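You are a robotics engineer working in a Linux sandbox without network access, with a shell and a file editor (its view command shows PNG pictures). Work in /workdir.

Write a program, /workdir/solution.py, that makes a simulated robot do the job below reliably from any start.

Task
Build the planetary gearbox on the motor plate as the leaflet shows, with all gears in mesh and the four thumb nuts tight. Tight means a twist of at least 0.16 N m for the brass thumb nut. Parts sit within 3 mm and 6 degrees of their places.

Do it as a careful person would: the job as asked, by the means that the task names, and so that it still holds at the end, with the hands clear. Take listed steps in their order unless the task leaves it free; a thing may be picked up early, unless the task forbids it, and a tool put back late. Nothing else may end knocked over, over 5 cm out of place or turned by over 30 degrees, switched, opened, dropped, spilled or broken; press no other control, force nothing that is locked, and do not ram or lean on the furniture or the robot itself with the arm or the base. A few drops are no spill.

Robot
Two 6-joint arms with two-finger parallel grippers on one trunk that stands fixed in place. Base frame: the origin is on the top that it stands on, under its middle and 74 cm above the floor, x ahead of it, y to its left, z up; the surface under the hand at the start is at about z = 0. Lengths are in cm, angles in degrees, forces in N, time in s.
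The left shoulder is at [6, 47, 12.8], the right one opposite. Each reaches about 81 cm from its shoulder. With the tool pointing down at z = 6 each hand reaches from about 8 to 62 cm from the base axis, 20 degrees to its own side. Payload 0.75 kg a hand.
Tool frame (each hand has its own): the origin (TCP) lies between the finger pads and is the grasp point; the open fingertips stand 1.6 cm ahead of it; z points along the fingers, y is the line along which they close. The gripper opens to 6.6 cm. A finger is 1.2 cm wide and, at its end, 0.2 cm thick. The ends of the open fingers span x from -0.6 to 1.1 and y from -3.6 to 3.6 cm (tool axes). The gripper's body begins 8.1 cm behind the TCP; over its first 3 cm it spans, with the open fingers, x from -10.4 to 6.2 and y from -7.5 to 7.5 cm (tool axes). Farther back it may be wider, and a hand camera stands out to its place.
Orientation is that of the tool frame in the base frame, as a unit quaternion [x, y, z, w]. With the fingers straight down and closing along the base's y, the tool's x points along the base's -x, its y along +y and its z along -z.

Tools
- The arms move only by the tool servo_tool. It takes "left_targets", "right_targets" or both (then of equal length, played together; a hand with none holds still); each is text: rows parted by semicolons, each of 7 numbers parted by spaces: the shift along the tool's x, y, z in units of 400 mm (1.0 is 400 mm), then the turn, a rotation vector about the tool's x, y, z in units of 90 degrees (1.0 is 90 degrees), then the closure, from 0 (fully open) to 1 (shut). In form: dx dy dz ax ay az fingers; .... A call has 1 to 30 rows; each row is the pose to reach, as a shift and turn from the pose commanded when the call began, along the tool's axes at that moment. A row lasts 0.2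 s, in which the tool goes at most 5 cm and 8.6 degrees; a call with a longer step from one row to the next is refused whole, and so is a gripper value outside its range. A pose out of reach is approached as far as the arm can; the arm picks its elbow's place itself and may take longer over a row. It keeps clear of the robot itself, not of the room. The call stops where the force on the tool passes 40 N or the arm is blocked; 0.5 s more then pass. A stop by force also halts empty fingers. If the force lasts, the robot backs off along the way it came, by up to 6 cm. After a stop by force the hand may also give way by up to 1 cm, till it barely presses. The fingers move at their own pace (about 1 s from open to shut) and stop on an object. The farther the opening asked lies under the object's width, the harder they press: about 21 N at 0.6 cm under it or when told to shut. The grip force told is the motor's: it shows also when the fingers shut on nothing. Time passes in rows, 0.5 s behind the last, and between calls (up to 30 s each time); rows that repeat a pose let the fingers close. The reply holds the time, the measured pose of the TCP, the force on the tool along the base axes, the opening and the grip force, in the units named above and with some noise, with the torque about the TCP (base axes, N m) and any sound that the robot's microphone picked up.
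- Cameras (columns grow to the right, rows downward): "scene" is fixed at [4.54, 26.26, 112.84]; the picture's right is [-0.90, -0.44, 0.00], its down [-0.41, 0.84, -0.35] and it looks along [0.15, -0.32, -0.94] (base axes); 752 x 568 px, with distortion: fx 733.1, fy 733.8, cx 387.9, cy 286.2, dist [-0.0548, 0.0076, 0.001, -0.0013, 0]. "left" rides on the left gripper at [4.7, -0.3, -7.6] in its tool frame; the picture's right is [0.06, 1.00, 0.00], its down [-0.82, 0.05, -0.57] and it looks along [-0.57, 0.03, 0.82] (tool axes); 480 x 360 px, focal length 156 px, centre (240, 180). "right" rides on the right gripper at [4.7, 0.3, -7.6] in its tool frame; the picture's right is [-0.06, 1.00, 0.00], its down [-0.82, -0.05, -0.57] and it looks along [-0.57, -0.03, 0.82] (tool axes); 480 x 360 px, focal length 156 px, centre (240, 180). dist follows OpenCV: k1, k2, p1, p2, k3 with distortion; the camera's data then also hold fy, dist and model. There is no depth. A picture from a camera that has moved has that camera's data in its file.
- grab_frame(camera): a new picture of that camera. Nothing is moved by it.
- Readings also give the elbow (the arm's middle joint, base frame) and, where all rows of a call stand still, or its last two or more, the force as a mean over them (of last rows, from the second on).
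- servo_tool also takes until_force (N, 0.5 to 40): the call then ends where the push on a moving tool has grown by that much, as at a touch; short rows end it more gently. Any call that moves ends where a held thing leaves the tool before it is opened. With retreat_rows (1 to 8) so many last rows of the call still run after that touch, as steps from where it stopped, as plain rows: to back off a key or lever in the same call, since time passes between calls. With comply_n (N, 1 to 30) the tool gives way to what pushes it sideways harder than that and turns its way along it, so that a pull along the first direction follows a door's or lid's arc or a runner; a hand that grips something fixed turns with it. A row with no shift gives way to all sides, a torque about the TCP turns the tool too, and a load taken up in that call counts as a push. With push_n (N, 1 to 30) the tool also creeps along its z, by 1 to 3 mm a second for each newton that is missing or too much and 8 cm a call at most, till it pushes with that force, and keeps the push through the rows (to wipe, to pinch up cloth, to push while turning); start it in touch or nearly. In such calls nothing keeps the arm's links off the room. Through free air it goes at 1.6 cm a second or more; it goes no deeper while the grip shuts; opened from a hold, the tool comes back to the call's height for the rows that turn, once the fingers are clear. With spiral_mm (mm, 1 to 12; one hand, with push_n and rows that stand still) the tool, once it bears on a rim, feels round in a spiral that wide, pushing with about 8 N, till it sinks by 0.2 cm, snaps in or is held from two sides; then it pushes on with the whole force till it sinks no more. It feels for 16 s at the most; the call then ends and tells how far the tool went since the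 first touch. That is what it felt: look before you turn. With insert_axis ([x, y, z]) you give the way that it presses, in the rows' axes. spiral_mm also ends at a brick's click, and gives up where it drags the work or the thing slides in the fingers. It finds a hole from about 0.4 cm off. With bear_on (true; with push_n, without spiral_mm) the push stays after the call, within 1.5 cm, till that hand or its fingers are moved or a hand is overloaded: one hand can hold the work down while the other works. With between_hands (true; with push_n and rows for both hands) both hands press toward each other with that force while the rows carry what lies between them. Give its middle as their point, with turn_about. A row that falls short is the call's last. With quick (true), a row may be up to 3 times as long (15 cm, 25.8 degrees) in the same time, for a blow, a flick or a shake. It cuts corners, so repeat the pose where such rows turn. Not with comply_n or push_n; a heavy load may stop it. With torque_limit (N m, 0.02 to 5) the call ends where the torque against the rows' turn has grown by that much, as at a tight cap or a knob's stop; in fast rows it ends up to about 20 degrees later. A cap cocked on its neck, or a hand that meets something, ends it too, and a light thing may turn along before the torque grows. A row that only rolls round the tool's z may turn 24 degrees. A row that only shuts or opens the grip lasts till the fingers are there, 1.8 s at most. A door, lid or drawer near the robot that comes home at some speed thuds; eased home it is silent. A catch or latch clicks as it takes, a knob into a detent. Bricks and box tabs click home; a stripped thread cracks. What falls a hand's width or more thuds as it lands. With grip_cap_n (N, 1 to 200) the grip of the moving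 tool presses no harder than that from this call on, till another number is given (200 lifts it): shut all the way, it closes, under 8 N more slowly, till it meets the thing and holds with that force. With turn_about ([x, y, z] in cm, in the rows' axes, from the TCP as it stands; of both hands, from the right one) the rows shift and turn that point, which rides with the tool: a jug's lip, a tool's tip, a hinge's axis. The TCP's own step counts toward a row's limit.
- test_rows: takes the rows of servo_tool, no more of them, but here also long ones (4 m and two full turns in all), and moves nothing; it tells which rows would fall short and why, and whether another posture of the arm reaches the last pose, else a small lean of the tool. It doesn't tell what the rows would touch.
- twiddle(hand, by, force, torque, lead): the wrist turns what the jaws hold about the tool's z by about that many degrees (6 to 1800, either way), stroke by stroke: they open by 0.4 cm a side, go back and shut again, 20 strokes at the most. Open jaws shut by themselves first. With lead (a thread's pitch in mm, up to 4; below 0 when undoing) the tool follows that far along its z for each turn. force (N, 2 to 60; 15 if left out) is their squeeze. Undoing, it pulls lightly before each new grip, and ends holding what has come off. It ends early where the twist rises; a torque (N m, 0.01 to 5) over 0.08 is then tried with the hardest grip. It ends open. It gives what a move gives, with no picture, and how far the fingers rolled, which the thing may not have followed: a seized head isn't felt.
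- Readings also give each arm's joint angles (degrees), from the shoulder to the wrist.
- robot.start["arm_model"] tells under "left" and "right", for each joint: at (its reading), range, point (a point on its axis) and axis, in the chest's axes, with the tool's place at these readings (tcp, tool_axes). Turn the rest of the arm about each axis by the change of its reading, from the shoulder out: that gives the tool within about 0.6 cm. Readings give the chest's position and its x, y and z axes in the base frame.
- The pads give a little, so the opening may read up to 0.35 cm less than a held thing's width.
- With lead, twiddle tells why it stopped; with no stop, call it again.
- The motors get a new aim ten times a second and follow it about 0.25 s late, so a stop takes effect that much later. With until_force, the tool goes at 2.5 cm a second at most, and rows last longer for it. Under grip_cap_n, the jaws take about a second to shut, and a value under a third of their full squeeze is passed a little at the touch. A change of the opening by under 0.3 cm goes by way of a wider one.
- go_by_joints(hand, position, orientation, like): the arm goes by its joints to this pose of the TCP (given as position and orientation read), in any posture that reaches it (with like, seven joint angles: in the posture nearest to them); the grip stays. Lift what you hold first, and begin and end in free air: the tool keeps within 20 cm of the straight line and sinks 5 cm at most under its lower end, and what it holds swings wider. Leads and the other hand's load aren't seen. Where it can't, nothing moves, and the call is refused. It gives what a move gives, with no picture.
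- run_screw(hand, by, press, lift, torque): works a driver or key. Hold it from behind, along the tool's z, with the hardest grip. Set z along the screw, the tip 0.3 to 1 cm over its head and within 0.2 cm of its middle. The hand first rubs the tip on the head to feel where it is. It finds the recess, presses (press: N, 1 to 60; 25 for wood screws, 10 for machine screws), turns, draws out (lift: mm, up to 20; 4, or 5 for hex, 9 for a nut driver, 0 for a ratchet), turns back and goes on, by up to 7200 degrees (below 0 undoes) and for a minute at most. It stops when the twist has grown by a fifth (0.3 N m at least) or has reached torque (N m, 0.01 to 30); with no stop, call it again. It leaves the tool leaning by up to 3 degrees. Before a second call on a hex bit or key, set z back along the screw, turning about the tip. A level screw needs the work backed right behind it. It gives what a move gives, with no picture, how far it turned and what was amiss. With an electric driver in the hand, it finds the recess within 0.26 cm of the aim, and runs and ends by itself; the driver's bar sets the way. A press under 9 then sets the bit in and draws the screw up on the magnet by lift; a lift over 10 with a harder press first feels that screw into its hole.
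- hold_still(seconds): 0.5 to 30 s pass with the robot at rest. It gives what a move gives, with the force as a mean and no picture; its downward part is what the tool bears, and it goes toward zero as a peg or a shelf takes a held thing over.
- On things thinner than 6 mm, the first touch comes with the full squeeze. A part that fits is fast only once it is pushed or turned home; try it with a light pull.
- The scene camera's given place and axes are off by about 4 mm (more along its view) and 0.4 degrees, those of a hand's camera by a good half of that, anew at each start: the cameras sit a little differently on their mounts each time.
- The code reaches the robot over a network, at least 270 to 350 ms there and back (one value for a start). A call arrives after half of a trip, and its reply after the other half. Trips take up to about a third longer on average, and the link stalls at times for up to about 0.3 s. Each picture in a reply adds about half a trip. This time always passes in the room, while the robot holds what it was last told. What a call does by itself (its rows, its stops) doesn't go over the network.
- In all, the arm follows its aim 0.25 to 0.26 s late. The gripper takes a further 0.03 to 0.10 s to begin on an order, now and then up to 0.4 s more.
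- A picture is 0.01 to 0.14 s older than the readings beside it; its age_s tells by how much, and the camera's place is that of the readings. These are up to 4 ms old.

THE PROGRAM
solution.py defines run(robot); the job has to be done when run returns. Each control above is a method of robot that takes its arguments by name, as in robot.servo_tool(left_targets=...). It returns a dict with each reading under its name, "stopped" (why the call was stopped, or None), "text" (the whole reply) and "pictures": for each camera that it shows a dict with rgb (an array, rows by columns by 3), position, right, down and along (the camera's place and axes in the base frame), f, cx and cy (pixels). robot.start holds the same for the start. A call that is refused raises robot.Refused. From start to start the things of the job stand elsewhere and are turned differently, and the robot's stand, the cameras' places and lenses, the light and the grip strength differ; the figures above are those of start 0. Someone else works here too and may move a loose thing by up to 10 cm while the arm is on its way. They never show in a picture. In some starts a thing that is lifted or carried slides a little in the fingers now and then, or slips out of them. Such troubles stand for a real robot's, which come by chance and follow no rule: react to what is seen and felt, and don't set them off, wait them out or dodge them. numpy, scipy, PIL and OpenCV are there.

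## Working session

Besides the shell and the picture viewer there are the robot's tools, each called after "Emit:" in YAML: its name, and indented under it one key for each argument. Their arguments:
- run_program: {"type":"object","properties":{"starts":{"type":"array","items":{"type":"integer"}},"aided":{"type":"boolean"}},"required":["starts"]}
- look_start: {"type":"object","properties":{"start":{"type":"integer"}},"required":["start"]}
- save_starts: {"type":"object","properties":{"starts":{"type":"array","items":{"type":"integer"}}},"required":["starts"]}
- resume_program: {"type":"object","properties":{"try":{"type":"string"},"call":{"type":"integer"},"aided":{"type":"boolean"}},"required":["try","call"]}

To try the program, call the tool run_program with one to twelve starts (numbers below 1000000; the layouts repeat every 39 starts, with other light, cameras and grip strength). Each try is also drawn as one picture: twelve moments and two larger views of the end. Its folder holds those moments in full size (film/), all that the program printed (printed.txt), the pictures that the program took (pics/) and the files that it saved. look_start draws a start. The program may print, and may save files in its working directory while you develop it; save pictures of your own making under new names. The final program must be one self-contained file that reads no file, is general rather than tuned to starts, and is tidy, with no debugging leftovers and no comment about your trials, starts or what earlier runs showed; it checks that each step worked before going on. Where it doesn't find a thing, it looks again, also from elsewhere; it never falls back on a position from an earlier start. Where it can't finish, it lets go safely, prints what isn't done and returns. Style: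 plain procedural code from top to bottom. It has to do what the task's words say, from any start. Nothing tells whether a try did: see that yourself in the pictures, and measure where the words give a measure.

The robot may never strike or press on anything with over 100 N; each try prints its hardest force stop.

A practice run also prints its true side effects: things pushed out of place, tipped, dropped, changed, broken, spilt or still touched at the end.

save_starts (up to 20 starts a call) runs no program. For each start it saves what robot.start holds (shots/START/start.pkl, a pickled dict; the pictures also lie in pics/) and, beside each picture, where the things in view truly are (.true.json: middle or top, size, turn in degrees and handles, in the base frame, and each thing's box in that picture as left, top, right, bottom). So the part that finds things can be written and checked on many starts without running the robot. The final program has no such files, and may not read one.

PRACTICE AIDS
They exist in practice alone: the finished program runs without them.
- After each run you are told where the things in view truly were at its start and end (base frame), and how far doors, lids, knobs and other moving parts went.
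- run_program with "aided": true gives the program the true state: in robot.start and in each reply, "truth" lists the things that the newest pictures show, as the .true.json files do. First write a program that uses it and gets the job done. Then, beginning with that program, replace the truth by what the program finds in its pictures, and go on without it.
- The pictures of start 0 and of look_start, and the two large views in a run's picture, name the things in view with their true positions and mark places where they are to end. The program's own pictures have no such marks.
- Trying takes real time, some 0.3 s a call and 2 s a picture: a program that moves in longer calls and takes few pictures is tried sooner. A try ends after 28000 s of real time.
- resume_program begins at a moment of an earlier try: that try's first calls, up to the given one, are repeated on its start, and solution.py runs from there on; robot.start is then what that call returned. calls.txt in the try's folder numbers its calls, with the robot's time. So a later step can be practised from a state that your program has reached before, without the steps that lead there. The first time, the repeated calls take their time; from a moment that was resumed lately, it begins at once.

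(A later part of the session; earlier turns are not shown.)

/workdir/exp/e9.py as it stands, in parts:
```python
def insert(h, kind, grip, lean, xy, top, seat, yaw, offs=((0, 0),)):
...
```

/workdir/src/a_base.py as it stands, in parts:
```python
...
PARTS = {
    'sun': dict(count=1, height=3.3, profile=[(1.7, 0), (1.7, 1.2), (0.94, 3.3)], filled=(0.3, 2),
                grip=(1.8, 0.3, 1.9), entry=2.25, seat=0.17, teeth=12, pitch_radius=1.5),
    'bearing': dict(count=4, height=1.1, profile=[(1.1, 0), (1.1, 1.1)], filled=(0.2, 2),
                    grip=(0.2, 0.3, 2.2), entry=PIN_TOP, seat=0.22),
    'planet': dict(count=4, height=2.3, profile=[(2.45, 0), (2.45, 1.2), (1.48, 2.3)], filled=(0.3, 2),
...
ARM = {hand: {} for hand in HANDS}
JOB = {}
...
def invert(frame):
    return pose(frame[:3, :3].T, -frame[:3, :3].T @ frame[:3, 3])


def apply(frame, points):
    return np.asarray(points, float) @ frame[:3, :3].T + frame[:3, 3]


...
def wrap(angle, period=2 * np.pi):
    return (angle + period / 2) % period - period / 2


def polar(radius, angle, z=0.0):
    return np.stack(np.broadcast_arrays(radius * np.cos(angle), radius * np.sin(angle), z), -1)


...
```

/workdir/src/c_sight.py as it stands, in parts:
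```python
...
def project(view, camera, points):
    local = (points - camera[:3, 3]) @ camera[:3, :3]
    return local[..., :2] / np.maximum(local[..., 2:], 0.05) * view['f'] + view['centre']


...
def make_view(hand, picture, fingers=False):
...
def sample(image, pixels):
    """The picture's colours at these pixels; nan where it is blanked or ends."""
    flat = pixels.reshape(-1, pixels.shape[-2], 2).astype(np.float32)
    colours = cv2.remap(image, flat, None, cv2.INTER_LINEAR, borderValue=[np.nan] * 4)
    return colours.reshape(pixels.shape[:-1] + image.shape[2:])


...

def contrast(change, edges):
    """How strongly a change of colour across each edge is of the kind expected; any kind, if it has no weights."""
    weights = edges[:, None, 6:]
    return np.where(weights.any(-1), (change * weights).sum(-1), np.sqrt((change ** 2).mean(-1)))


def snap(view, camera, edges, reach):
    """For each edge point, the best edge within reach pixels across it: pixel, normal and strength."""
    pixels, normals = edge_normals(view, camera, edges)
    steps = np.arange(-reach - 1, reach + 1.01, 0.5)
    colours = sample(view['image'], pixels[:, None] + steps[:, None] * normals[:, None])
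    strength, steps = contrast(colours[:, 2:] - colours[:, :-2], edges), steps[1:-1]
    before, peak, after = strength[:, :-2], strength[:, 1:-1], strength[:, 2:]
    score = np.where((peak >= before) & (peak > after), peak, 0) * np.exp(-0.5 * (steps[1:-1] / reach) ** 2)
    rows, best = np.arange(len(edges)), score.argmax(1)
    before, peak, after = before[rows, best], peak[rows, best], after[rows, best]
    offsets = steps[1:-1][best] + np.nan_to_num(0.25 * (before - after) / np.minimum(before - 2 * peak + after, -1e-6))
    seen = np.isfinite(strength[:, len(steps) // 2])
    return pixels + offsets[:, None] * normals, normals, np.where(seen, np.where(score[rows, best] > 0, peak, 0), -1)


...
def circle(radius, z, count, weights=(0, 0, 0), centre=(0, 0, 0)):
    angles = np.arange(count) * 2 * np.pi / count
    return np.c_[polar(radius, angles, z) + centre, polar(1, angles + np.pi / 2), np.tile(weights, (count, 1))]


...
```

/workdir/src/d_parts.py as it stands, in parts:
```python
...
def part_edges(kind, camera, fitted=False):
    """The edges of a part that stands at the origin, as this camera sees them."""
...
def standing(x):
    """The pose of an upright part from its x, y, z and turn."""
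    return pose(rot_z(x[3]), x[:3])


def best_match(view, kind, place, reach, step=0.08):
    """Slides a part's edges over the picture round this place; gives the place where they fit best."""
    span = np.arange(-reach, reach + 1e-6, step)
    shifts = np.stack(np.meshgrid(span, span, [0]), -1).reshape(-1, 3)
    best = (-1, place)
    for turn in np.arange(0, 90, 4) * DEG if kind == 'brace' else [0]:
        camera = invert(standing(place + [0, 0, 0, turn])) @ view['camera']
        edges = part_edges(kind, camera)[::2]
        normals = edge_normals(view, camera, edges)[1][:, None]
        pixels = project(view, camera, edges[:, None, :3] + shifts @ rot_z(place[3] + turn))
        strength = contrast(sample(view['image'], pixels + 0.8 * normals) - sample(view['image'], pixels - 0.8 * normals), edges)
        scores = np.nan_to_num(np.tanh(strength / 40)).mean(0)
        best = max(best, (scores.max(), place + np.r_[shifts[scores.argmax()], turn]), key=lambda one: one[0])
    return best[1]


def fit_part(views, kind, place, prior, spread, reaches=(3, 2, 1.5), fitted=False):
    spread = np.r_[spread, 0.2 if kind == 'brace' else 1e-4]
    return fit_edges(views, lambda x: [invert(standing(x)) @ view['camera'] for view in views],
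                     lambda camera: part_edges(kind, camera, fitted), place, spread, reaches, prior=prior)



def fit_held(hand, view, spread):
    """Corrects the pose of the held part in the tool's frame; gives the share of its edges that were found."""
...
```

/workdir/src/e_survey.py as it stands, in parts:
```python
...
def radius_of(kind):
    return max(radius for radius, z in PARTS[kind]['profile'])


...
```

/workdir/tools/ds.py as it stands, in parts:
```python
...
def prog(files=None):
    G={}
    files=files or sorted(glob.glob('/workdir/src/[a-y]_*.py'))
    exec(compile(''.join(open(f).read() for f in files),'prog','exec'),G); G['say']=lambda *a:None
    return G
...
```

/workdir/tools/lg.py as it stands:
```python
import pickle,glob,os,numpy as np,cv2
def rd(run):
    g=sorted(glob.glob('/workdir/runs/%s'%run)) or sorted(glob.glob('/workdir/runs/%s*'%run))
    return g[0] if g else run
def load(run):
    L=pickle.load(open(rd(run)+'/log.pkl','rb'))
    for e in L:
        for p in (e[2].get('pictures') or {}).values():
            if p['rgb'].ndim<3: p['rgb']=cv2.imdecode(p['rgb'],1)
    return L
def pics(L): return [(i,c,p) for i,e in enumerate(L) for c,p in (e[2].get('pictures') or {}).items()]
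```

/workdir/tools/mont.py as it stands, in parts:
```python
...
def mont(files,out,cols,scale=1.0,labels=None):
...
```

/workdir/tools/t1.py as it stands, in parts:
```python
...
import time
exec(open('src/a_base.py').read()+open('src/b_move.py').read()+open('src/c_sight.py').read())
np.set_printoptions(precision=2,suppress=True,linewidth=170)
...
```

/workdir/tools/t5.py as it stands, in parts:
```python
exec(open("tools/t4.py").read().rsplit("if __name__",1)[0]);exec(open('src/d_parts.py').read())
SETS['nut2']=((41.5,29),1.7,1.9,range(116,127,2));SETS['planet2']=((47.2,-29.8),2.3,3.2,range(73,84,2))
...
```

View /workdir/view/a.png

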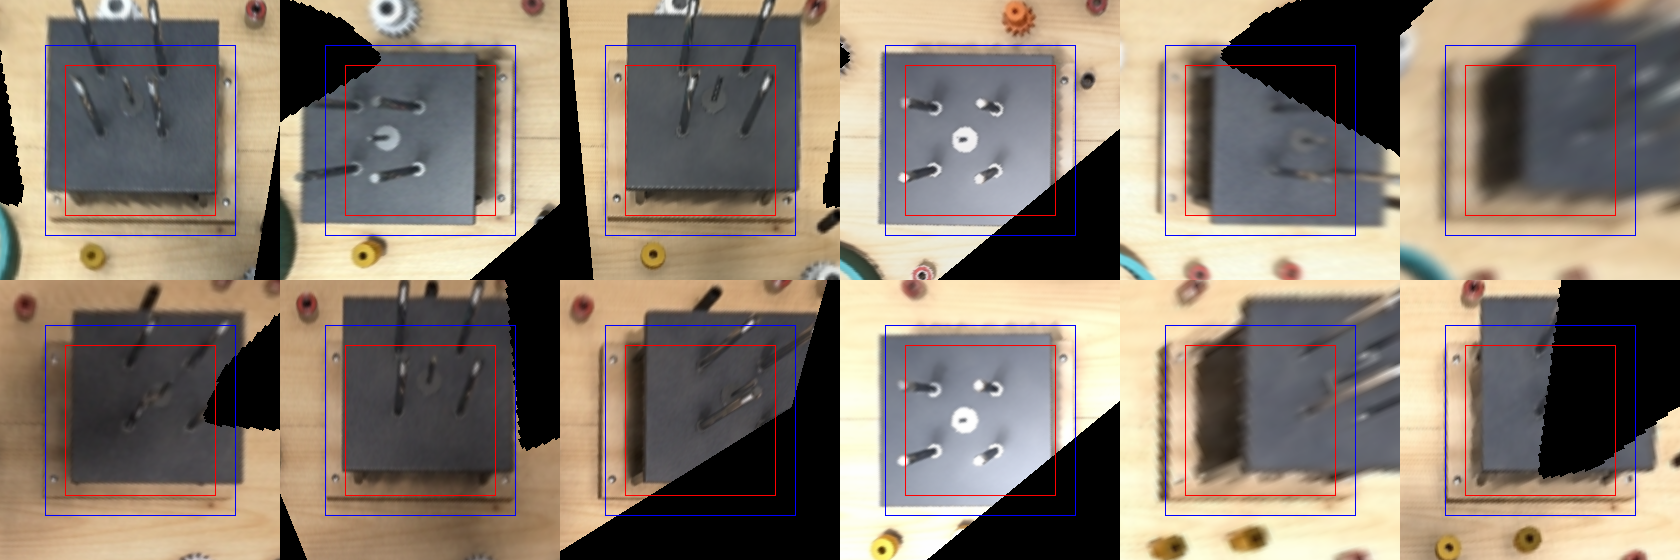

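```bash
cd /workdir; rm -f view/a.png; python - <<'E'
import sys; sys.path.insert(0,'tools')
import lg,cv2,numpy as np
L=lg.load('020_start7')
for i in range(241,248):
    n,k,r=L[i][:3]
    if 'clock' in r: print(i,n,r['clock'],r['left_position'],r['left_grip_width'],r['left_grasp_force'],r['left_wrist_force'], (k.get('left_targets') or '')[-9:])
a=[L[i][2]['pictures']['left']['rgb'] for i in (242,245)]
L=lg.load('020_start9')
b=[L[i][2]['pictures']['left']['rgb'] for i in (144,146) if L[i][2].get('pictures')]
im=np.vstack([np.hstack(a),np.hstack((b*2)[:2])])
cv2.imwrite('view/a.png',cv2.resize(im[...,::-1],None,fx=1.5,fy=1.5,interpolation=cv2.INTER_CUBIC))
E
```

```text
241 servo_tool 418.4 [30.72, 12.59, 8.93] 2.88 27.9 [1.8, -1.8, 3.6]  1.000000
243 servo_tool 425.2 [30.7, 12.54, 8.89] 3.32 0.1 [1.3, -3.0, 0.7]  0.424242
244 servo_tool 427.1 [30.68, 12.61, 14.24] 3.32 0.1 [1.0, 0.9, -2.5]  0.424242
246 servo_tool 432.8 [27.02, 48.39, 23.93] 6.6 0.2 [1.6, 0.4, 0.3]  0.000000
247 servo_tool 437.4 [26.95, 48.36, 23.89] 6.6 0.1 [1.7, 0.2, 0.9] 
```

View /workdir/view/a.png

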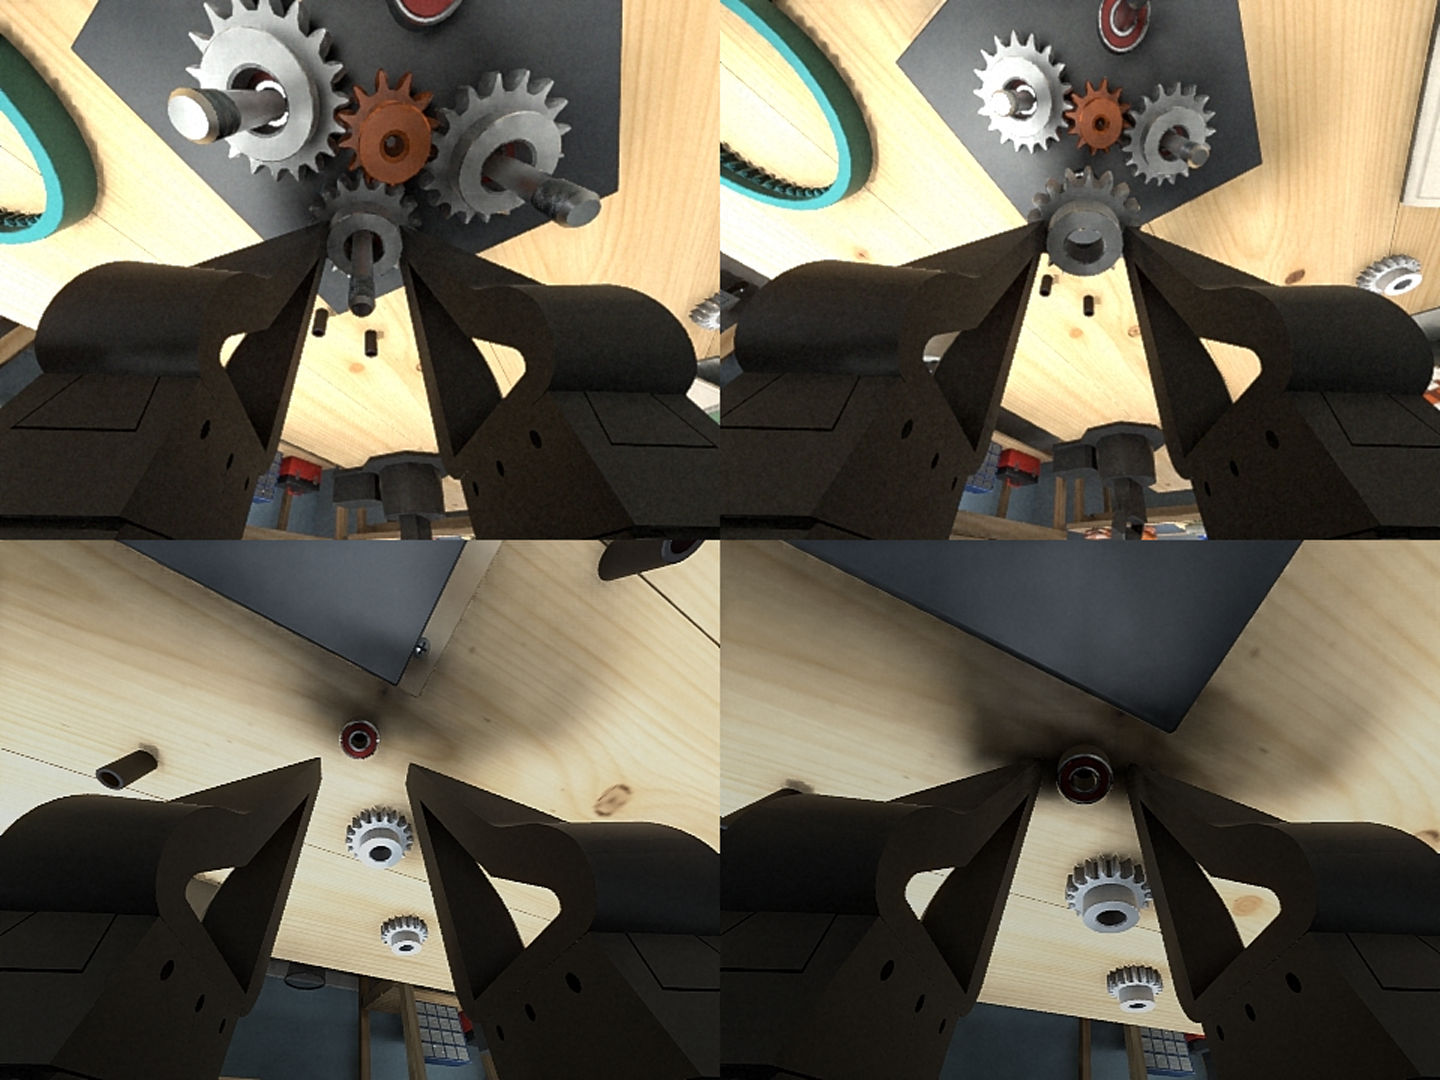

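```bash
cd /workdir; python - <<'E'
import pickle,glob,numpy as np
from collections import defaultdict
D=defaultdict(list)
for d in sorted(glob.glob('runs/020_*')):
    L=pickle.load(open(d+'/log.pkl','rb'))
    last={'left':0,'right':0}
    for i,e in enumerate(L):
        if e[0]!='servo_tool': continue
        h='left' if 'left_targets' in e[1] else 'right'
        rows=e[1][h+'_targets'].split(';'); c=float(rows[-1].split()[-1])
        if last[h]==1 and c<1 and e[3][h]['held']:
            nxt=[x for x in L[i+1:i+3] if x[0]=='servo_tool'][0]
            D[e[3][h]['held']['kind']].append((round(e[2][h+'_grip_width']-6.6*(1-c),2), round(nxt[2][h+'_grip_width']-6.6*(1-c),2),d[-2:],i))
        last[h]=c
for k,v in D.items():
    a=np.array([x[0] for x in v]); b=np.array([x[1] for x in v]); print(k,len(v),np.percentile(a,[0,10,50,90,100]),np.percentile(b,[0,10,50,90,100]),sorted(v)[:3])
E
```

```text
sun 14 [-0.06  -0.04  -0.03  -0.003  0.   ] [-0.04  -0.037 -0.03  -0.003  0.   ] [(-0.06, -0.03, 't4', 77), (-0.04, -0.04, 't2', 76), (-0.04, -0.04, 't9', 80)]
bearing 54 [-0.06 -0.04  0.    0.05  0.06] [-0.05 -0.04  0.    0.05  0.06] [(-0.06, -0.04, 't0', 131), (-0.05, -0.05, 't8', 154), (-0.05, -0.05, 't8', 173)]
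planet 53 [-0.52  -0.06  -0.02   0.038  0.06 ] [-0.48  -0.048 -0.02   0.038  0.06 ] [(-0.52, -0.0, 't7', 182), (-0.48, -0.48, 't7', 243), (-0.08, -0.0, 't7', 200)]
ring 11 [-0.04 -0.03 -0.01  0.01  0.03] [-0.04 -0.03 -0.01  0.01  0.03] [(-0.04, -0.04, 't1', 257), (-0.03, -0.03, '10', 236), (-0.02, -0.02, '11', 277)]
spacer 40 [-0.05  -0.05  -0.015  0.02   0.04 ] [-0.05  -0.05  -0.015  0.02   0.04 ] [(-0.05, -0.05, '15', 301), (-0.05, -0.05, '15', 320), (-0.05, -0.05, '15', 337)]
brace 8 [-0.03  -0.03  -0.005  0.023  0.03 ] [-0.03  -0.03  -0.005  0.023  0.03 ] [(-0.03, -0.03, '11', 377), (-0.03, -0.03, '15', 355), (-0.03, -0.03, 't6', 417)]
nut 36 [-0.19  -0.06  -0.015  0.035  0.06 ] [-0.07  -0.055  0.     0.03   0.06 ] [(-0.19, 0.01, 't9', 449), (-0.07, -0.07, '15', 391), (-0.07, -0.05, 't9', 490)]
```

```bash
cd /workdir; for s in 15 8; do echo == $s; awk '/MOVE nut/{f=1} f' runs/020_start$s/trace.txt | grep -E "MOVE|SURVEY|look round|LOST|NOT|seated|locate" | cut -c1-120 | awk '{a[NR]=$0} END{for(i=1;i<=NR;i++) if(a[i]!~/locate/ || a[i]~/ 0\.[0-5][0-9]? [0-9]+ [0-9]+ by/) print a[i]}' | head -32; done; echo == 0; grep -E "locate.* 0\.[0-5][0-9]? [0-9]+ [0-9]+ by" -B1 runs/020_start0/trace.txt | cut -c1-120; head -30 runs/020_start0/trace.txt | grep "{'sun" 
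```

```text
== 15
 357 MOVE nut [15.55 34.89] left (0, 0) 1 0.1 TRUE [15.8, 35.4] yaw -140.0 tilt 0 z 0.0
 361    locate [15.49 35.12  0.05] 305.8 0.52 80 80 by [ 0.01 -0.   -0.07]
 362 MOVE nut [50.45 51.43] left (0, 0) 1 0.8 TRUE [15.8, 35.4] yaw -140.0 tilt 0 z 0.0
 367    locate [50.42 51.47  0.  ] 120.7 0.31 80 80 by [ 0.03 -0.06  0.22]
 368 MOVE nut [15.48 35.12] left (0, 0) 1 1.6 TRUE [15.8, 35.4] yaw -140.0 tilt 0 z 0.0
 373    locate [15.51 35.14  0.08] 304.4 0.55 80 80 by [-0.    0.02  0.02]
 374 MOVE nut [20.91 68.96] left (0, 0) 1 2.1 TRUE [15.8, 35.4] yaw -140.0 tilt 0 z 0.0
 393    seated [0.01 0.03 0.01] 0.71 TRUE [15.8, 35.4] yaw -140.0 tilt 0 z 0.0
 393 MOVE nut [50.39 51.53] left (0, 0) 0 2.3 TRUE [15.8, 35.4] yaw -140.0 tilt 0 z 0.0
 399    locate [50.43 51.43  0.07] 122.3 0.31 80 80 by [ 0.04 -0.11  0.22]
 400 MOVE nut [15.51 35.11] left (0, 0) 0 3.1 TRUE [15.8, 35.4] yaw -140.0 tilt 0 z 0.0
 405    locate [15.47 35.17  0.17] 300.7 0.55 80 80 by [-0.04  0.03  0.07]
 406 MOVE nut [50.39 51.54] left (0, 0) 0 3.7 TRUE [15.8, 35.4] yaw -140.0 tilt 0 z 0.0
 411    locate [50.33 51.58  0.08] 288.9 0.49 80 80 by [-0.07  0.07  0.16]
 412 MOVE nut [15.51 35.14] left (0, 0) 0 4.6 TRUE [15.8, 35.4] yaw -140.0 tilt 0 z 0.0
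 416    locate [15.48 35.17  0.17] 300.8 0.59 80 80 by [-0.04  0.03  0.05]
 431    seated [-0.02  0.04  0.22] 0.8 TRUE [36.2, 32.7] yaw -98.0 tilt 0 z 10.7
 431 MOVE nut [50.4  51.51] left (0, 0) 3 5.2 TRUE [36.2, 32.7] yaw -98.0 tilt 0 z 10.7
 436    locate [50.33 51.58  0.06] 288.5 0.52 80 80 by [-0.07  0.09  0.17]
 437 MOVE nut [50.4  51.49] left (0, 0) 3 6.7 TRUE [36.2, 32.7] yaw -98.0 tilt 0 z 10.7
 441    locate [50.34 51.56  0.01] 288.8 0.52 80 80 by [-0.06  0.1   0.18]
 442 MOVE nut [50.4  51.46] left (0, 0) 3 8.6 TRUE [36.2, 32.7] yaw -98.0 tilt 0 z 10.7
 447    locate [50.41 51.52 -0.06] 109.7 0.32 80 80 by [ 0.03 -0.02  0.13]
 448 MOVE nut [50.38 51.54] left (0, 0) 3 10.1 TRUE [36.2, 32.7] yaw -98.0 tilt 0 z 10.7
 452    locate [50.41 51.47 -0.03] 109.9 0.34 80 80 by [ 0.03 -0.07  0.21]
 453 MOVE nut [50.38 51.54] left (0, 0) 3 11.6 TRUE [36.2, 32.7] yaw -98.0 tilt 0 z 10.7
 457    locate [50.36 51.55 -0.13] 110.5 0.32 80 80 by [ 0.   -0.04  0.21]
 458 MOVE nut [50.36 51.59] left (0, 0) 3 12.9 TRUE [36.2, 32.7] yaw -98.0 tilt 0 z 10.7
 462    locate [50.4  51.5  -0.03] 110.8 0.36 80 80 by [ 0.05 -0.08  0.31]
 463 MOVE nut [50.36 51.59] left (0, 0) 3 14.6 TRUE [36.2, 32.7] yaw -98.0 tilt 0 z 10.7
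 467    locate [50.4  51.51 -0.08] 110.3 0.35 80 80 by [ 0.06 -0.09  0.23]
 468 MOVE nut [13.59 57.13] left (-30, 0) [15. 12.  0.] 15.2 TRUE [36.2, 32.7] yaw -98.0 tilt 0 z 10.7
== 8
 363 MOVE nut [35.29 49.03] left (0, 0) 3 0.1 TRUE [16.4, 23.4] yaw 71.0 tilt 0 z 0.0
 382    seated [-0.   -0.    0.69] 0.86 TRUE [16.4, 23.4] yaw 71.0 tilt 0 z 0.0
 382 MOVE nut [49.14 36.1 ] left (0, 0) 1 0.1 TRUE [16.4, 23.4] yaw 71.0 tilt 0 z 0.0
 405    seated [0.01 0.   0.  ] 0.76 TRUE [16.4, 23.4] yaw 71.0 tilt 0 z 0.0
 405 MOVE nut [16.4  23.14] left (0, 0) 0 0.1 TRUE [16.4, 23.4] yaw 71.0 tilt 0 z 0.0
 427    seated [-0.04 -0.01  0.06] 0.79 TRUE [36.2, 7.7] yaw 77.0 tilt 0 z 10.7
 427 MOVE nut [50.62 28.12] left (0, 0) 2 0.2 TRUE [36.2, 7.7] yaw 77.0 tilt 0 z 10.7
 432    locate [50.55 28.2   0.09] 291.7 0.59 80 80 by [-0.08  0.14  0.42]
 434    locate [50.52 28.19  0.08] 291.7 0.57 80 80 by [-0.03 -0.02 -0.01]
 436    locate [50.51 28.26  0.16] 291.7 0.57 80 80 by [-0.02  0.08  0.08]
 450 LOST nut [30.53  1.92 13.3 ] 6.59
 454    look round 0 1
 456    look round 100 1
 459    look round -100 1
 459 SURVEY
 491 SURVEY
 522 SURVEY
== 0
 133 MOVE bearing [44.69 -1.18] left (40, 0) [15. -9.  0.] 8.9 TRUE [44.4, -1.0] yaw 26.0 tilt 0 z 0.0
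 135    locate [44.69 -1.18  0.  ] 243.6 0.0 64 64 by [0. 0. 0.]
--
 135 MOVE bearing [ 45.47 -31.25] right (0, 0) 3 2.4 TRUE [49.9, -8.2] yaw 21.0 tilt 0 z 0.0
 139    locate [ 45.47 -31.25   0.  ] 381.6 0.0 64 64 by [0. 0. 0.]
--
 240    locate [29.32 16.65 -0.1 ] 314.2 0.82 120 180 by [ 0.23 -0.04 -0.1 ]
 242    locate [29.29 16.65 -0.12] 314.2 0.59 61 180 by [-0.03 -0.   -0.02]
--
 361 MOVE nut [21.41 -5.38] right (0, 0) 3 0.6 TRUE [21.1, -5.3] yaw -71.0 tilt 0 z 0.0
 367    locate [21.28 -5.34  0.01] 170.2 0.49 80 80 by [-0.14  0.05  0.01]
--
 479 MOVE nut [21.41 -5.38] right (0, 0) 0 5.2 TRUE [21.1, -5.3] yaw -71.0 tilt 0 z 0.0
 482    locate [21.39 -5.35  0.14] 173.5 0.55 80 80 by [-0.01  0.04  0.14]
--
 521 MOVE nut [21.79 -5.64] right (0, 0) 0 9.9 TRUE [21.1, -5.3] yaw -71.0 tilt 0 z 0.0
 524    locate [21.33 -5.34  0.03] 174.8 0.57 80 80 by [-0.46  0.3   0.03]
  58 {'sun': ['3.3'], 'bearing': ['3.6', '1.4', '2.9', '1.6'], 'planet': ['5.6', '3.5', '3.2', '5.1', '0.3'], 'ring': ['2.0'], 'spacer': ['4.8', '2.3', '4.2', '3.0', '0.2'], 'brace': ['3.0'], 'nut': ['3.9', '7.1', '6.9', '0.9']}
```

```bash
cd /workdir; cat tools/ds.py | head -40; cat > tools/loc.py <<'E'
import sys,glob,re,pickle,numpy as np,cv2
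sys.path.insert(0,'/workdir/tools')
def build(pattern,out):
    items=[]
    for d in sorted(glob.glob('/workdir/runs/'+pattern)):
        L=pickle.load(open(d+'/log.pkl','rb')); kind=None; n=0
        for line in open(d+'/trace.txt'):
            w=line.split()
            if len(w)<2 or not w[0].isdigit(): continue
            if w[1]=='MOVE': kind=w[2]; n=0; mv=line
            if w[1] in('locate','held','seated'):
                i=int(w[0]); e=L[i]
                if e[0]!='grab_frame': continue
                h=e[1]['camera']; nums=[float(x) for x in re.findall(r'-?\d+\.?\d*',line[5:].split('TRUE')[0])]
                items.append(dict(run=d[-12:].split('/')[-1],call=i,what=w[1],kind=kind,n=n,hand=h,pic=e[2]['pictures'][h],arm=e[3][h],plate=e[4],nums=nums,move=mv,truth=e[2].get('truth'))); n+=1
    pickle.dump(items,open(out,'wb')); print(len(items))
def view(P,it):
    P.ARM[it['hand']].update(it['arm']); P.JOB['plate']=it['plate']
    p=dict(it['pic'],rgb=cv2.imdecode(it['pic']['rgb'],1))
    return P.make_view(it['hand'],p),p['rgb']
if __name__=='__main__': build(sys.argv[1],sys.argv[2])
E
python tools/loc.py '020_*' /workdir/loc20.pkl; ls -la loc20.pkl
```

```text
"""load a run's views with its final calibration into the program's namespace"""
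import sys,os,glob,pickle,numpy as np,cv2
sys.path.insert(0,'/workdir/tools')
from lg import *; from mont import mont
np.set_printoptions(precision=2,suppress=True,linewidth=200)
def prog(files=None):
    G={}
    files=files or sorted(glob.glob('/workdir/src/[a-y]_*.py'))
    exec(compile(''.join(open(f).read() for f in files),'prog','exec'),G); G['say']=lambda *a:None
    return G
KIND={'sun gear':'sun','planet gear':'planet','pin spacer':'spacer','planet bearing':'bearing','ring gear':'ring','cross brace':'brace','brass thumb nut':'nut'}
def truth(L,upto=70):
    T=[]
    for e in L[:upto]:
        for t in e[2].get('truth') or []:
            if t['name'] in KIND and not any(k==KIND[t['name']] and np.hypot(*(p[:2]-t['centre'][:2]))<1 for k,p in T): T.append((KIND[t['name']],np.array(t['centre'])))
    return T
def views(G,run,upto=70):
    L=load(run)[:upto]
    class R: start=L[0][2]
    G['set_up'](R)
    for h in G['HANDS']: G['ARM'][h].update(L[-1][3][h]); G['ARM'][h]['width']=6.6
    G['JOB']['plate']=L[-1][4]
    V=[]
    for i,c,p in pics(L):
        v=G['plain_view'](c,p) if c=='scene' else G['make_view'](c,p)
        v['name']=c; v['i']=i; v['rgb']=p['rgb']; V.append(v)
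    return L,V
1573
-rw-r--r-- 1 agent agent 416540150 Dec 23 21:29 loc20.pkl
```

```bash
cd /workdir; cat > tools/t20.py <<'E'
import sys; sys.path.insert(0,'/workdir/tools')
from ds import *; import loc,types
G=prog(); P=types.SimpleNamespace(**G)
items=pickle.load(open('/workdir/loc20.pkl','rb'))
kind=sys.argv[1]
sel=[it for it in items if it['kind']==kind and it['what']=='locate']
sel.sort(key=lambda it:it['nums'][4])
seen=set(); ims=[];lab=[]
for it in sel:
    key=(it['run'],round(it['nums'][0]),round(it['nums'][1]),it['n']>0)
    if key in seen: continue
    seen.add(key)
    v,rgb=loc.view(P,it); x=np.r_[it['nums'][:3],it['nums'][3]*P.DEG]
    cam=P.invert(P.standing(x))@v['camera']; ed=P.part_edges(kind,cam); px=P.project(v,cam,ed[:,:3]); c=px.mean(0).round().astype(int); R=int(sys.argv[2])
    crop=cv2.getRectSubPix(rgb,(2*R+1,2*R+1),(float(c[0]),float(c[1])))[...,::-1]; S=220/(2*R+1)
    crop=cv2.resize(crop,(220,220),interpolation=cv2.INTER_CUBIC)
    for p in px: cv2.circle(crop,tuple(((p-c+R+.5)*S-.5).round().astype(int)),1,(255,0,255),-1)
    ims.append(crop); lab.append('%s %d n%d %.2f'%(it['run'][-7:].strip('_sart'),it['call'],it['n'],it['nums'][4]))
    if len(ims)==21: break
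mont(ims,'/workdir/view/a.png',7,1,lab)
E
rm -f view/a.png; python tools/t20.py nut 34
```

```text
(no output)
```

View /workdir/view/a.png

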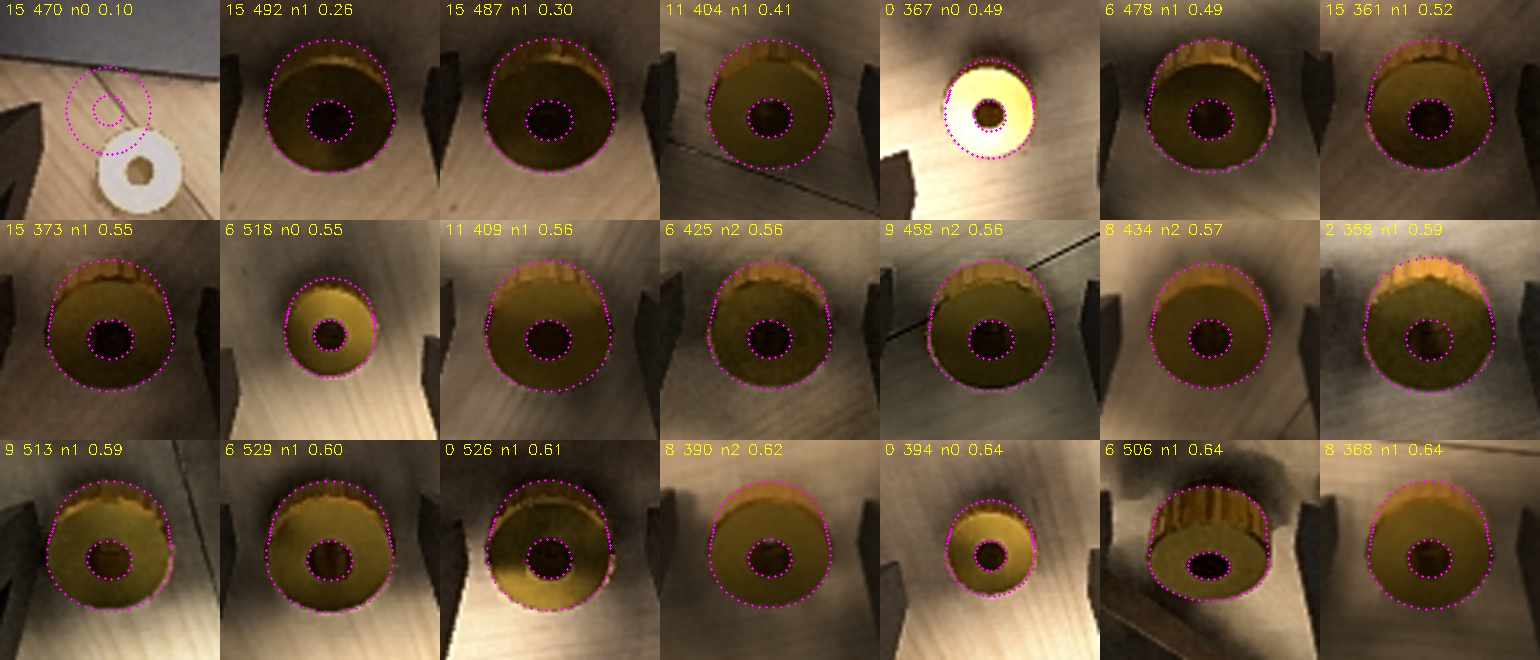

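```bash
cd /workdir; python - <<'E'
import re
s=open('src/c_sight.py').read()
s=s.replace('''def contrast(change, edges):
    """How strongly a change of colour across each edge is of the kind expected; any kind, if it has no weights."""
    weights = edges[:, None, 6:]
    return np.where(weights.any(-1), (change * weights).sum(-1), np.sqrt((change ** 2).mean(-1)))
''','''def contrast(change, edges):
    """How strongly a change of colour across each edge is of the kind expected; any kind, if it has no weights."""
    weights = edges[:, None, 6:]
    return np.where(weights.any(-1), (change * weights).sum(-1), np.sqrt((change ** 2).mean(-1)))


def shade_gain(colours):
    """Edges in the shade count for more, by up to three times."""
    return np.clip(120 / (np.nan_to_num(colours.mean(-1), nan=120) + 20), 1, 3)
''')
s=s.replace('''    strength, steps = contrast(colours[:, 2:] - colours[:, :-2], edges), steps[1:-1]
''','''    strength = contrast(colours[:, 2:] - colours[:, :-2], edges) * shade_gain(colours[:, len(steps) // 2, None])
    steps = steps[1:-1]
''')
open('src/c_sight.py','w').write(s)
s=open('src/d_parts.py').read()
s=s.replace('''        strength = contrast(sample(view['image'], pixels + 0.8 * normals) - sample(view['image'], pixels - 0.8 * normals), edges)
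''','''        right, left = (sample(view['image'], pixels + side * normals) for side in (0.8, -0.8))
        strength = contrast(right - left, edges) * shade_gain((right + left) / 2)
''')
open('src/d_parts.py','w').write(s)
E
cat > tools/t21.py <<'E'
import sys; sys.path.insert(0,'/workdir/tools')
from ds import *; import loc,types
G=prog(); 
if len(sys.argv)>2: exec(open(sys.argv[2]).read(),G)
P=types.SimpleNamespace(**G)
items=pickle.load(open('/workdir/loc20.pkl','rb')); rng=np.random.default_rng(0)
for kind in sys.argv[1].split(','):
    seen=set(); R=[]
    for it in items:
        if it['kind']!=kind or it['what']!='locate': continue
        key=(it['run'],round(it['nums'][0]),round(it['nums'][1]),it['n']>0)
        if key in seen or (it['n']==0 and it['nums'][4]<0.3): continue
        seen.add(key)
        v,rgb=loc.view(P,it); x=np.r_[it['nums'][:3],it['nums'][3]*P.DEG]; close=it['n']>0
        def go(p):
            f=P.fit_part([v],kind,P.best_match(v,kind,p,0.5 if close else 1.5),p,[1,1,0.2 if close else .25]); return f
        f=go(x+np.r_[rng.uniform(-1,1,2)*(0.25 if close else 0.8),0,0])
        a=rng.uniform(0,7); g=go(x+np.r_[P.polar(2*P.radius_of(kind)+2 if kind!='ring' else 6,a),0])
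        R.append((close,it['nums'][4],f['share'],np.linalg.norm(f['x'][:2]-x[:2]),g['share'] if g['seen'].mean()>.3 else 0,it['call'],int(it['run'].split('start')[1])))
    R=np.array(R)
    for c in (0,1):
        r=R[R[:,0]==c]; print(kind,'close' if c else 'hover',len(r),'old',np.sort(r[:,1])[:3],'new',np.sort(r[:,2])[:4],'med %.2f'%np.median(r[:,2]),'dxy',np.sort(r[:,3])[-2:],'false',np.sort(r[:,4])[-3:],r[r[:,2].argmin(),5:])
E
python tools/t21.py sun,bearing,planet,ring,spacer,brace,nut
```

```text
sun hover 14 old [0.73 0.75 0.79] new [0.79 0.8  0.8  0.8 ] med 0.86 dxy [0.04 0.08] false [0.27 0.29 0.45] [66.  9.]
sun close 14 old [0.68 0.73 0.79] new [0.75 0.8  0.8  0.84] med 0.88 dxy [0.04 0.09] false [0.25 0.32 0.36] [62.  7.]
bearing hover 55 old [0.94 1.   1.  ] new [1. 1. 1. 1.] med 1.00 dxy [0.02 0.02] false [0.12 0.12 1.  ] [80.  0.]
bearing close 55 old [0.45 0.78 0.83] new [0.94 0.95 0.95 0.95] med 1.00 dxy [0.02 0.05] false [0.09 0.11 0.27] [118.   3.]
planet hover 51 old [0.68 0.79 0.81] new [0.68 0.78 0.81 0.82] med 0.93 dxy [0.02 0.03] false [0.34 0.37 0.41] [207.   3.]
planet close 54 old [0.72 0.74 0.76] new [0.71 0.74 0.78 0.79] med 0.85 dxy [0.02 0.02] false [0.25 0.29 0.34] [191.   2.]
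ring hover 12 old [0.76 0.78 0.79] new [0.77 0.78 0.8  0.8 ] med 0.82 dxy [0.01 0.01] false [0.08 0.09 0.11] [243.   1.]
ring close 12 old [0.55 0.58 0.59] new [0.59 0.59 0.64 0.65] med 0.69 dxy [0.02 0.08] false [0.09 0.1  0.11] [242.   0.]
spacer hover 42 old [0.77 0.83 0.85] new [0.78 0.85 0.85 0.85] med 0.93 dxy [0.02 0.02] false [0.3  0.32 0.42] [305.  15.]
spacer close 42 old [0.62 0.68 0.72] new [0.82 0.82 0.83 0.83] med 0.91 dxy [0.02 0.02] false [0.24 0.25 0.43] [261.  10.]
brace hover 9 old [0.9  0.93 0.93] new [0.92 0.93 0.93 0.95] med 0.97 dxy [0. 0.] false [0.16 0.23 0.23] [402.   6.]
brace close 9 old [0.87 0.88 0.88] new [0.88 0.89 0.89 0.9 ] med 0.92 dxy [0.01 0.01] false [0.12 0.16 0.19] [315.  10.]
nut hover 40 old [0.49 0.55 0.64] new [0.53 0.61 0.66 0.72] med 0.88 dxy [0.04 0.05] false [0.11 0.14 0.17] [367.   0.]
nut close 40 old [0.31 0.41 0.49] new [0.54 0.62 0.64 0.64] med 0.82 dxy [0.05 0.06] false [0.1  0.1  0.18] [367.  15.]
```

```bash
cd /workdir; for v in "cylinder(camera,1.16,0.72,top,48,ANY),circle(0.41,top,20,[0.5,0.5,0])" "circle(1.14,top,40),circle(0.41,top,24,[0.5,0.5,0])" "cylinder(camera,1.16,0.72,top,48,ANY),circle(0.41,top,32,[0.5,0.5,0])" "cylinder(camera,1.18,0.72,top,48,ANY),circle(0.40,top,32,[0.5,0.5,0])" ; do cat > /tmp/v.py <<E
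_pe=part_edges
def part_edges(kind,camera,fitted=False):
    top=1.7
    return np.concatenate([$v]) if kind=='nut' else _pe(kind,camera,fitted)
E
echo $v; python tools/t21.py nut /tmp/v.py; done
```

```text
cylinder(camera,1.16,0.72,top,48,ANY),circle(0.41,top,20,[0.5,0.5,0])
nut hover 40 old [0.49 0.55 0.64] new [0.72 0.74 0.75 0.76] med 0.93 dxy [0.19 0.21] false [0.3  0.3  0.34] [518.   6.]
nut close 40 old [0.31 0.41 0.49] new [0.76 0.78 0.8  0.81] med 0.89 dxy [0.08 0.11] false [0.34 0.36 0.41] [498.   9.]
circle(1.14,top,40),circle(0.41,top,24,[0.5,0.5,0])
nut hover 40 old [0.49 0.55 0.64] new [0.75 0.78 0.78 0.78] med 0.88 dxy [0.19 0.25] false [0.28 0.31 0.32] [430.   8.]
nut close 40 old [0.31 0.41 0.49] new [0.7  0.77 0.78 0.78] med 0.86 dxy [0.19 0.22] false [0.3  0.33 0.44] [379.   0.]
cylinder(camera,1.16,0.72,top,48,ANY),circle(0.41,top,32,[0.5,0.5,0])
nut hover 40 old [0.49 0.55 0.64] new [0.77 0.78 0.8  0.8 ] med 0.94 dxy [0.19 0.21] false [0.28 0.28 0.29] [518.   6.]
nut close 40 old [0.31 0.41 0.49] new [0.77 0.78 0.82 0.82] med 0.90 dxy [0.09 0.1 ] false [0.25 0.37 0.4 ] [498.   9.]
cylinder(camera,1.18,0.72,top,48,ANY),circle(0.40,top,32,[0.5,0.5,0])
nut hover 40 old [0.49 0.55 0.64] new [0.77 0.79 0.8  0.82] med 0.95 dxy [0.16 0.16] false [0.29 0.3  0.36] [518.   6.]
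nut close 40 old [0.31 0.41 0.49] new [0.71 0.77 0.78 0.78] med 0.87 dxy [0.1  0.15] false [0.27 0.32 0.44] [498.   9.]
```

```bash
cd /workdir; grep -E "MOVE planet|teeth|sun turn|worked" runs/020_start7/trace.txt | awk '/MOVE planet/{f=1} f||/sun turn/' | cut -c1-110 | head -24; echo; for d in runs/020_*; do awk '/MOVE/{k=$3} /worked/{n[k]++} /seated/{m[k]++} END{for(k in n) printf "%s %d/%d ",k,n[k],m[k]; print ""}' $d/trace.txt; done; grep -h "sun turn" runs/020_*/trace.txt | awk '{t=$4; s=$5; for(i=1;i<=NF;i++) if($i=="yaw") y=$(i+1); if($6=="TRUE"){d=(t-y+360*2+15)%30-15; if(d>1.6||d<-1.6) printf "%.1f(%s) ",d,s; else n++}} END{print n" ok"}'
```

```text
  91    sun turn -2.67 8.1 TRUE [33.5, 15.0] yaw -92.0 tilt 0 z 6.0
 166 MOVE planet [47.16  8.83] left (0, 0) 3 0.0 TRUE [46.8, 9.2] yaw -13.0 tilt 0 z 0.0
 173    teeth -8.84 7.2
 179    worked [0.04 0.03 0.7 ] [1.4, -0.6, 1.2]
 184    sun turn 1.89 21.5 TRUE [33.5, 15.0] yaw -88.0 tilt 0 z 6.0
 184 MOVE planet [11.8  -8.65] left (0, 0) 1 0.0 TRUE [11.8, -8.8] yaw 9.0 tilt 0 z 0.0
 191    teeth -5.96 5.0
 197    worked [-0.01  0.01  0.83] [1.0, -0.2, 0.7]
 202    sun turn 3.96 5.2 TRUE [33.5, 15.0] yaw -87.0 tilt 0 z 6.0
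 202 MOVE planet [ 40.29 -23.73] right (0, 0) [15. -9.  0.] 2.8 TRUE [40.2, -23.4] yaw -84.0 tilt 0 z 0.0
 210    teeth 7.02 6.5
 215 MOVE planet [15.05 -8.98] left (0, 0) 2 0.3 TRUE [15.1, -8.9] yaw -42.0 tilt 0 z 0.0
 225    teeth 8.59 6.1
 231    worked [0.12 0.   1.38] [-2.5, 3.7, 8.3]
 234    worked [0.04 0.   1.45] [-2.6, 3.4, 8.1]
 237    worked [ 0.08 -0.09  1.45] [-0.9, 1.6, 9.4]
 240    worked [-0.01  0.14  0.64] [-0.2, 0.5, -0.3]
 245    sun turn -10.72 10.4 TRUE [33.5, 15.1] yaw -71.0 tilt 0 z 6.0
 245 MOVE planet [ 53.92 -15.48] right (0, 0) [15. -9.  0.] 3.0 TRUE [53.5, -15.2] yaw -29.0 tilt 0 z 0.0
 253    teeth -8.32 6.2
 258 MOVE planet [14.97 -9.04] left (0, 0) 0 0.3 TRUE [15.0, -9.0] yaw 38.0 tilt 0 z 0.0
 270    teeth 8.55 4.9
 276    worked [-0.03  0.09  0.94] [-0.3, 0.6, -0.7]
 281    sun turn -9.42 5.6 TRUE [33.5, 15.0] yaw -71.0 tilt 0 z 6.0

spacer 4/4 nut 4/4 ring 1/1 brace 1/1 bearing 4/4 sun 1/1 planet 5/4 
spacer 4/2 ring 1/1 bearing 4/4 sun 1/1 planet 4/4 
spacer 4/4 ring 1/1 brace 1/0 bearing 4/4 sun 1/1 planet 4/4 
spacer 4/4 nut 4/4 ring 1/1 brace 1/1 bearing 4/4 sun 1/1 planet 6/4 
spacer 4/4 nut 2/2 ring 1/1 brace 1/1 bearing 4/4 sun 1/1 planet 4/4 
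spacer 4/4 nut 4/4 ring 1/1 brace 1/1 bearing 4/4 sun 1/1 planet 4/4 
spacer 2/1 ring 1/1 bearing 4/4 sun 1/1 planet 4/4 
spacer 4/4 nut 4/4 ring 1/1 brace 1/1 bearing 4/4 sun 1/1 planet 4/4 
spacer 4/4 nut 4/4 ring 1/1 brace 1/1 bearing 4/4 sun 1/1 planet 6/4 
ring 1/0 bearing 5/4 sun 1/1 planet 7/4 
spacer 4/4 nut 4/3 ring 1/1 brace 1/1 bearing 4/4 sun 1/1 planet 4/4 
spacer 4/4 nut 4/4 ring 1/1 brace 1/1 bearing 3/3 sun 1/1 planet 4/4 
1.9(4.6) 2.2(3.3) -1.8(4.3) 2.8(4.1) 56 ok
```

```bash
cd /workdir; cat > tools/t22.py <<'E'
import sys; sys.path.insert(0,'/workdir/tools')
from ds import *; import loc,types
G=prog(); P=types.SimpleNamespace(**G)
items=pickle.load(open('/workdir/loc20.pkl','rb'))
src=open('/workdir/src/d_parts.py').read()
def tt(view, frame, kind, f):
    teeth=P.PARTS[kind]['teeth']; angles = np.arange(teeth * 12) * np.pi / 6 / teeth
    points = P.apply(frame, P.polar(P.PARTS[kind]['pitch_radius'] + np.array([[-0.08], [0], [0.08]]), angles, P.TOOTH_TOP))
    values = f(P.sample(view['image'], P.project(view, view['camera'], points))).mean(0)
    values -= np.mean([np.roll(values, k) for k in range(-6, 6)], 0)
    wave = np.nansum(values * np.exp(1j * teeth * angles)) / len(angles)
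    return np.angle(wave) / teeth, abs(wave)
F={'B':lambda c:c[...,2],'B-.75R':lambda c:c@[-.75,0,1],'B-R':lambda c:c@[-1,0,1],'log':lambda c:100*np.log((c[...,2]+8)/(c[...,0]+8))}
R={}
last=None
for it in items:
    if it['what']=='locate': first=True
    if it['kind']!='planet' or it['what']!='held': continue
    v,rgb=loc.view(P,it); P.fit_held(it['hand'],v,[.2,.1,.15]) if 0 else None
    import copy; held=P.ARM[it['hand']]['held']=copy.deepcopy(it['arm']['held']); P.fit_held(it['hand'],v,[.2,.1,.15])
    fr=v['tool']@held['grip']
    T=[t for t in it['truth'] if t['name']=='planet gear' and np.hypot(*(t['centre'][:2]-fr[:2,3]))<1.5]
    if T:
        for k,f in F.items():
            a,s=tt(v,fr,'planet',f); R.setdefault((first,k),[]).append((P.wrap(a+np.arctan2(fr[1,0],fr[0,0])-T[0]['yaw']*P.DEG,20*P.DEG)/P.DEG,s))
    first=False
for k,r in R.items():
    r=np.array(r); m=np.angle(np.exp(1j*r[:,0]*18*P.DEG).mean())/18/P.DEG; e=P.wrap(r[:,0]-m,20); o=np.argsort(-abs(e))[:5]
    print(k,len(r),'mean %.1f'%m,'worst',e[o],'str',r[o,1],'medstr %.1f'%np.median(r[:,1]))
E
python tools/t22.py
```

```text
(True, 'B') 51 mean -0.9 worst [-2.72 -2.68  2.67  2.6  -2.38] str [4.1  5.81 6.72 3.17 7.43] medstr 5.8
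(True, 'B-.75R') 51 mean -0.8 worst [-2.6  -2.05  1.63  1.63  1.47] str [1.99 3.3  1.27 1.76 6.41] medstr 3.4
(True, 'B-R') 51 mean -0.8 worst [-2.41  2.03  1.76  1.66  1.63] str [1.29 3.36 0.77 5.63 0.52] medstr 2.7
(True, 'log') 51 mean -0.8 worst [-2.58 -2.14  1.74  1.49 -1.4 ] str [1.61 2.36 1.63 3.95 2.52] medstr 2.5
(False, 'B') 152 mean -0.9 worst [ 5.92 -3.5  -3.18  2.88  2.48] str [2.42 2.06 1.44 5.7  6.33] medstr 7.2
(False, 'B-.75R') 152 mean -1.0 worst [-5.09 -3.68 -3.58 -3.37  2.67] str [0.77 0.52 0.38 0.78 1.59] medstr 2.4
(False, 'B-R') 152 mean -1.1 worst [ 9.49 -8.97  8.74  8.73  8.7 ] str [0.26 0.07 0.14 0.06 0.13] medstr 0.7
(False, 'log') 152 mean -1.0 worst [-9.69 -9.61 -9.33 -8.87 -7.33] str [0.22 0.82 1.21 0.39 0.33] medstr 1.0
```

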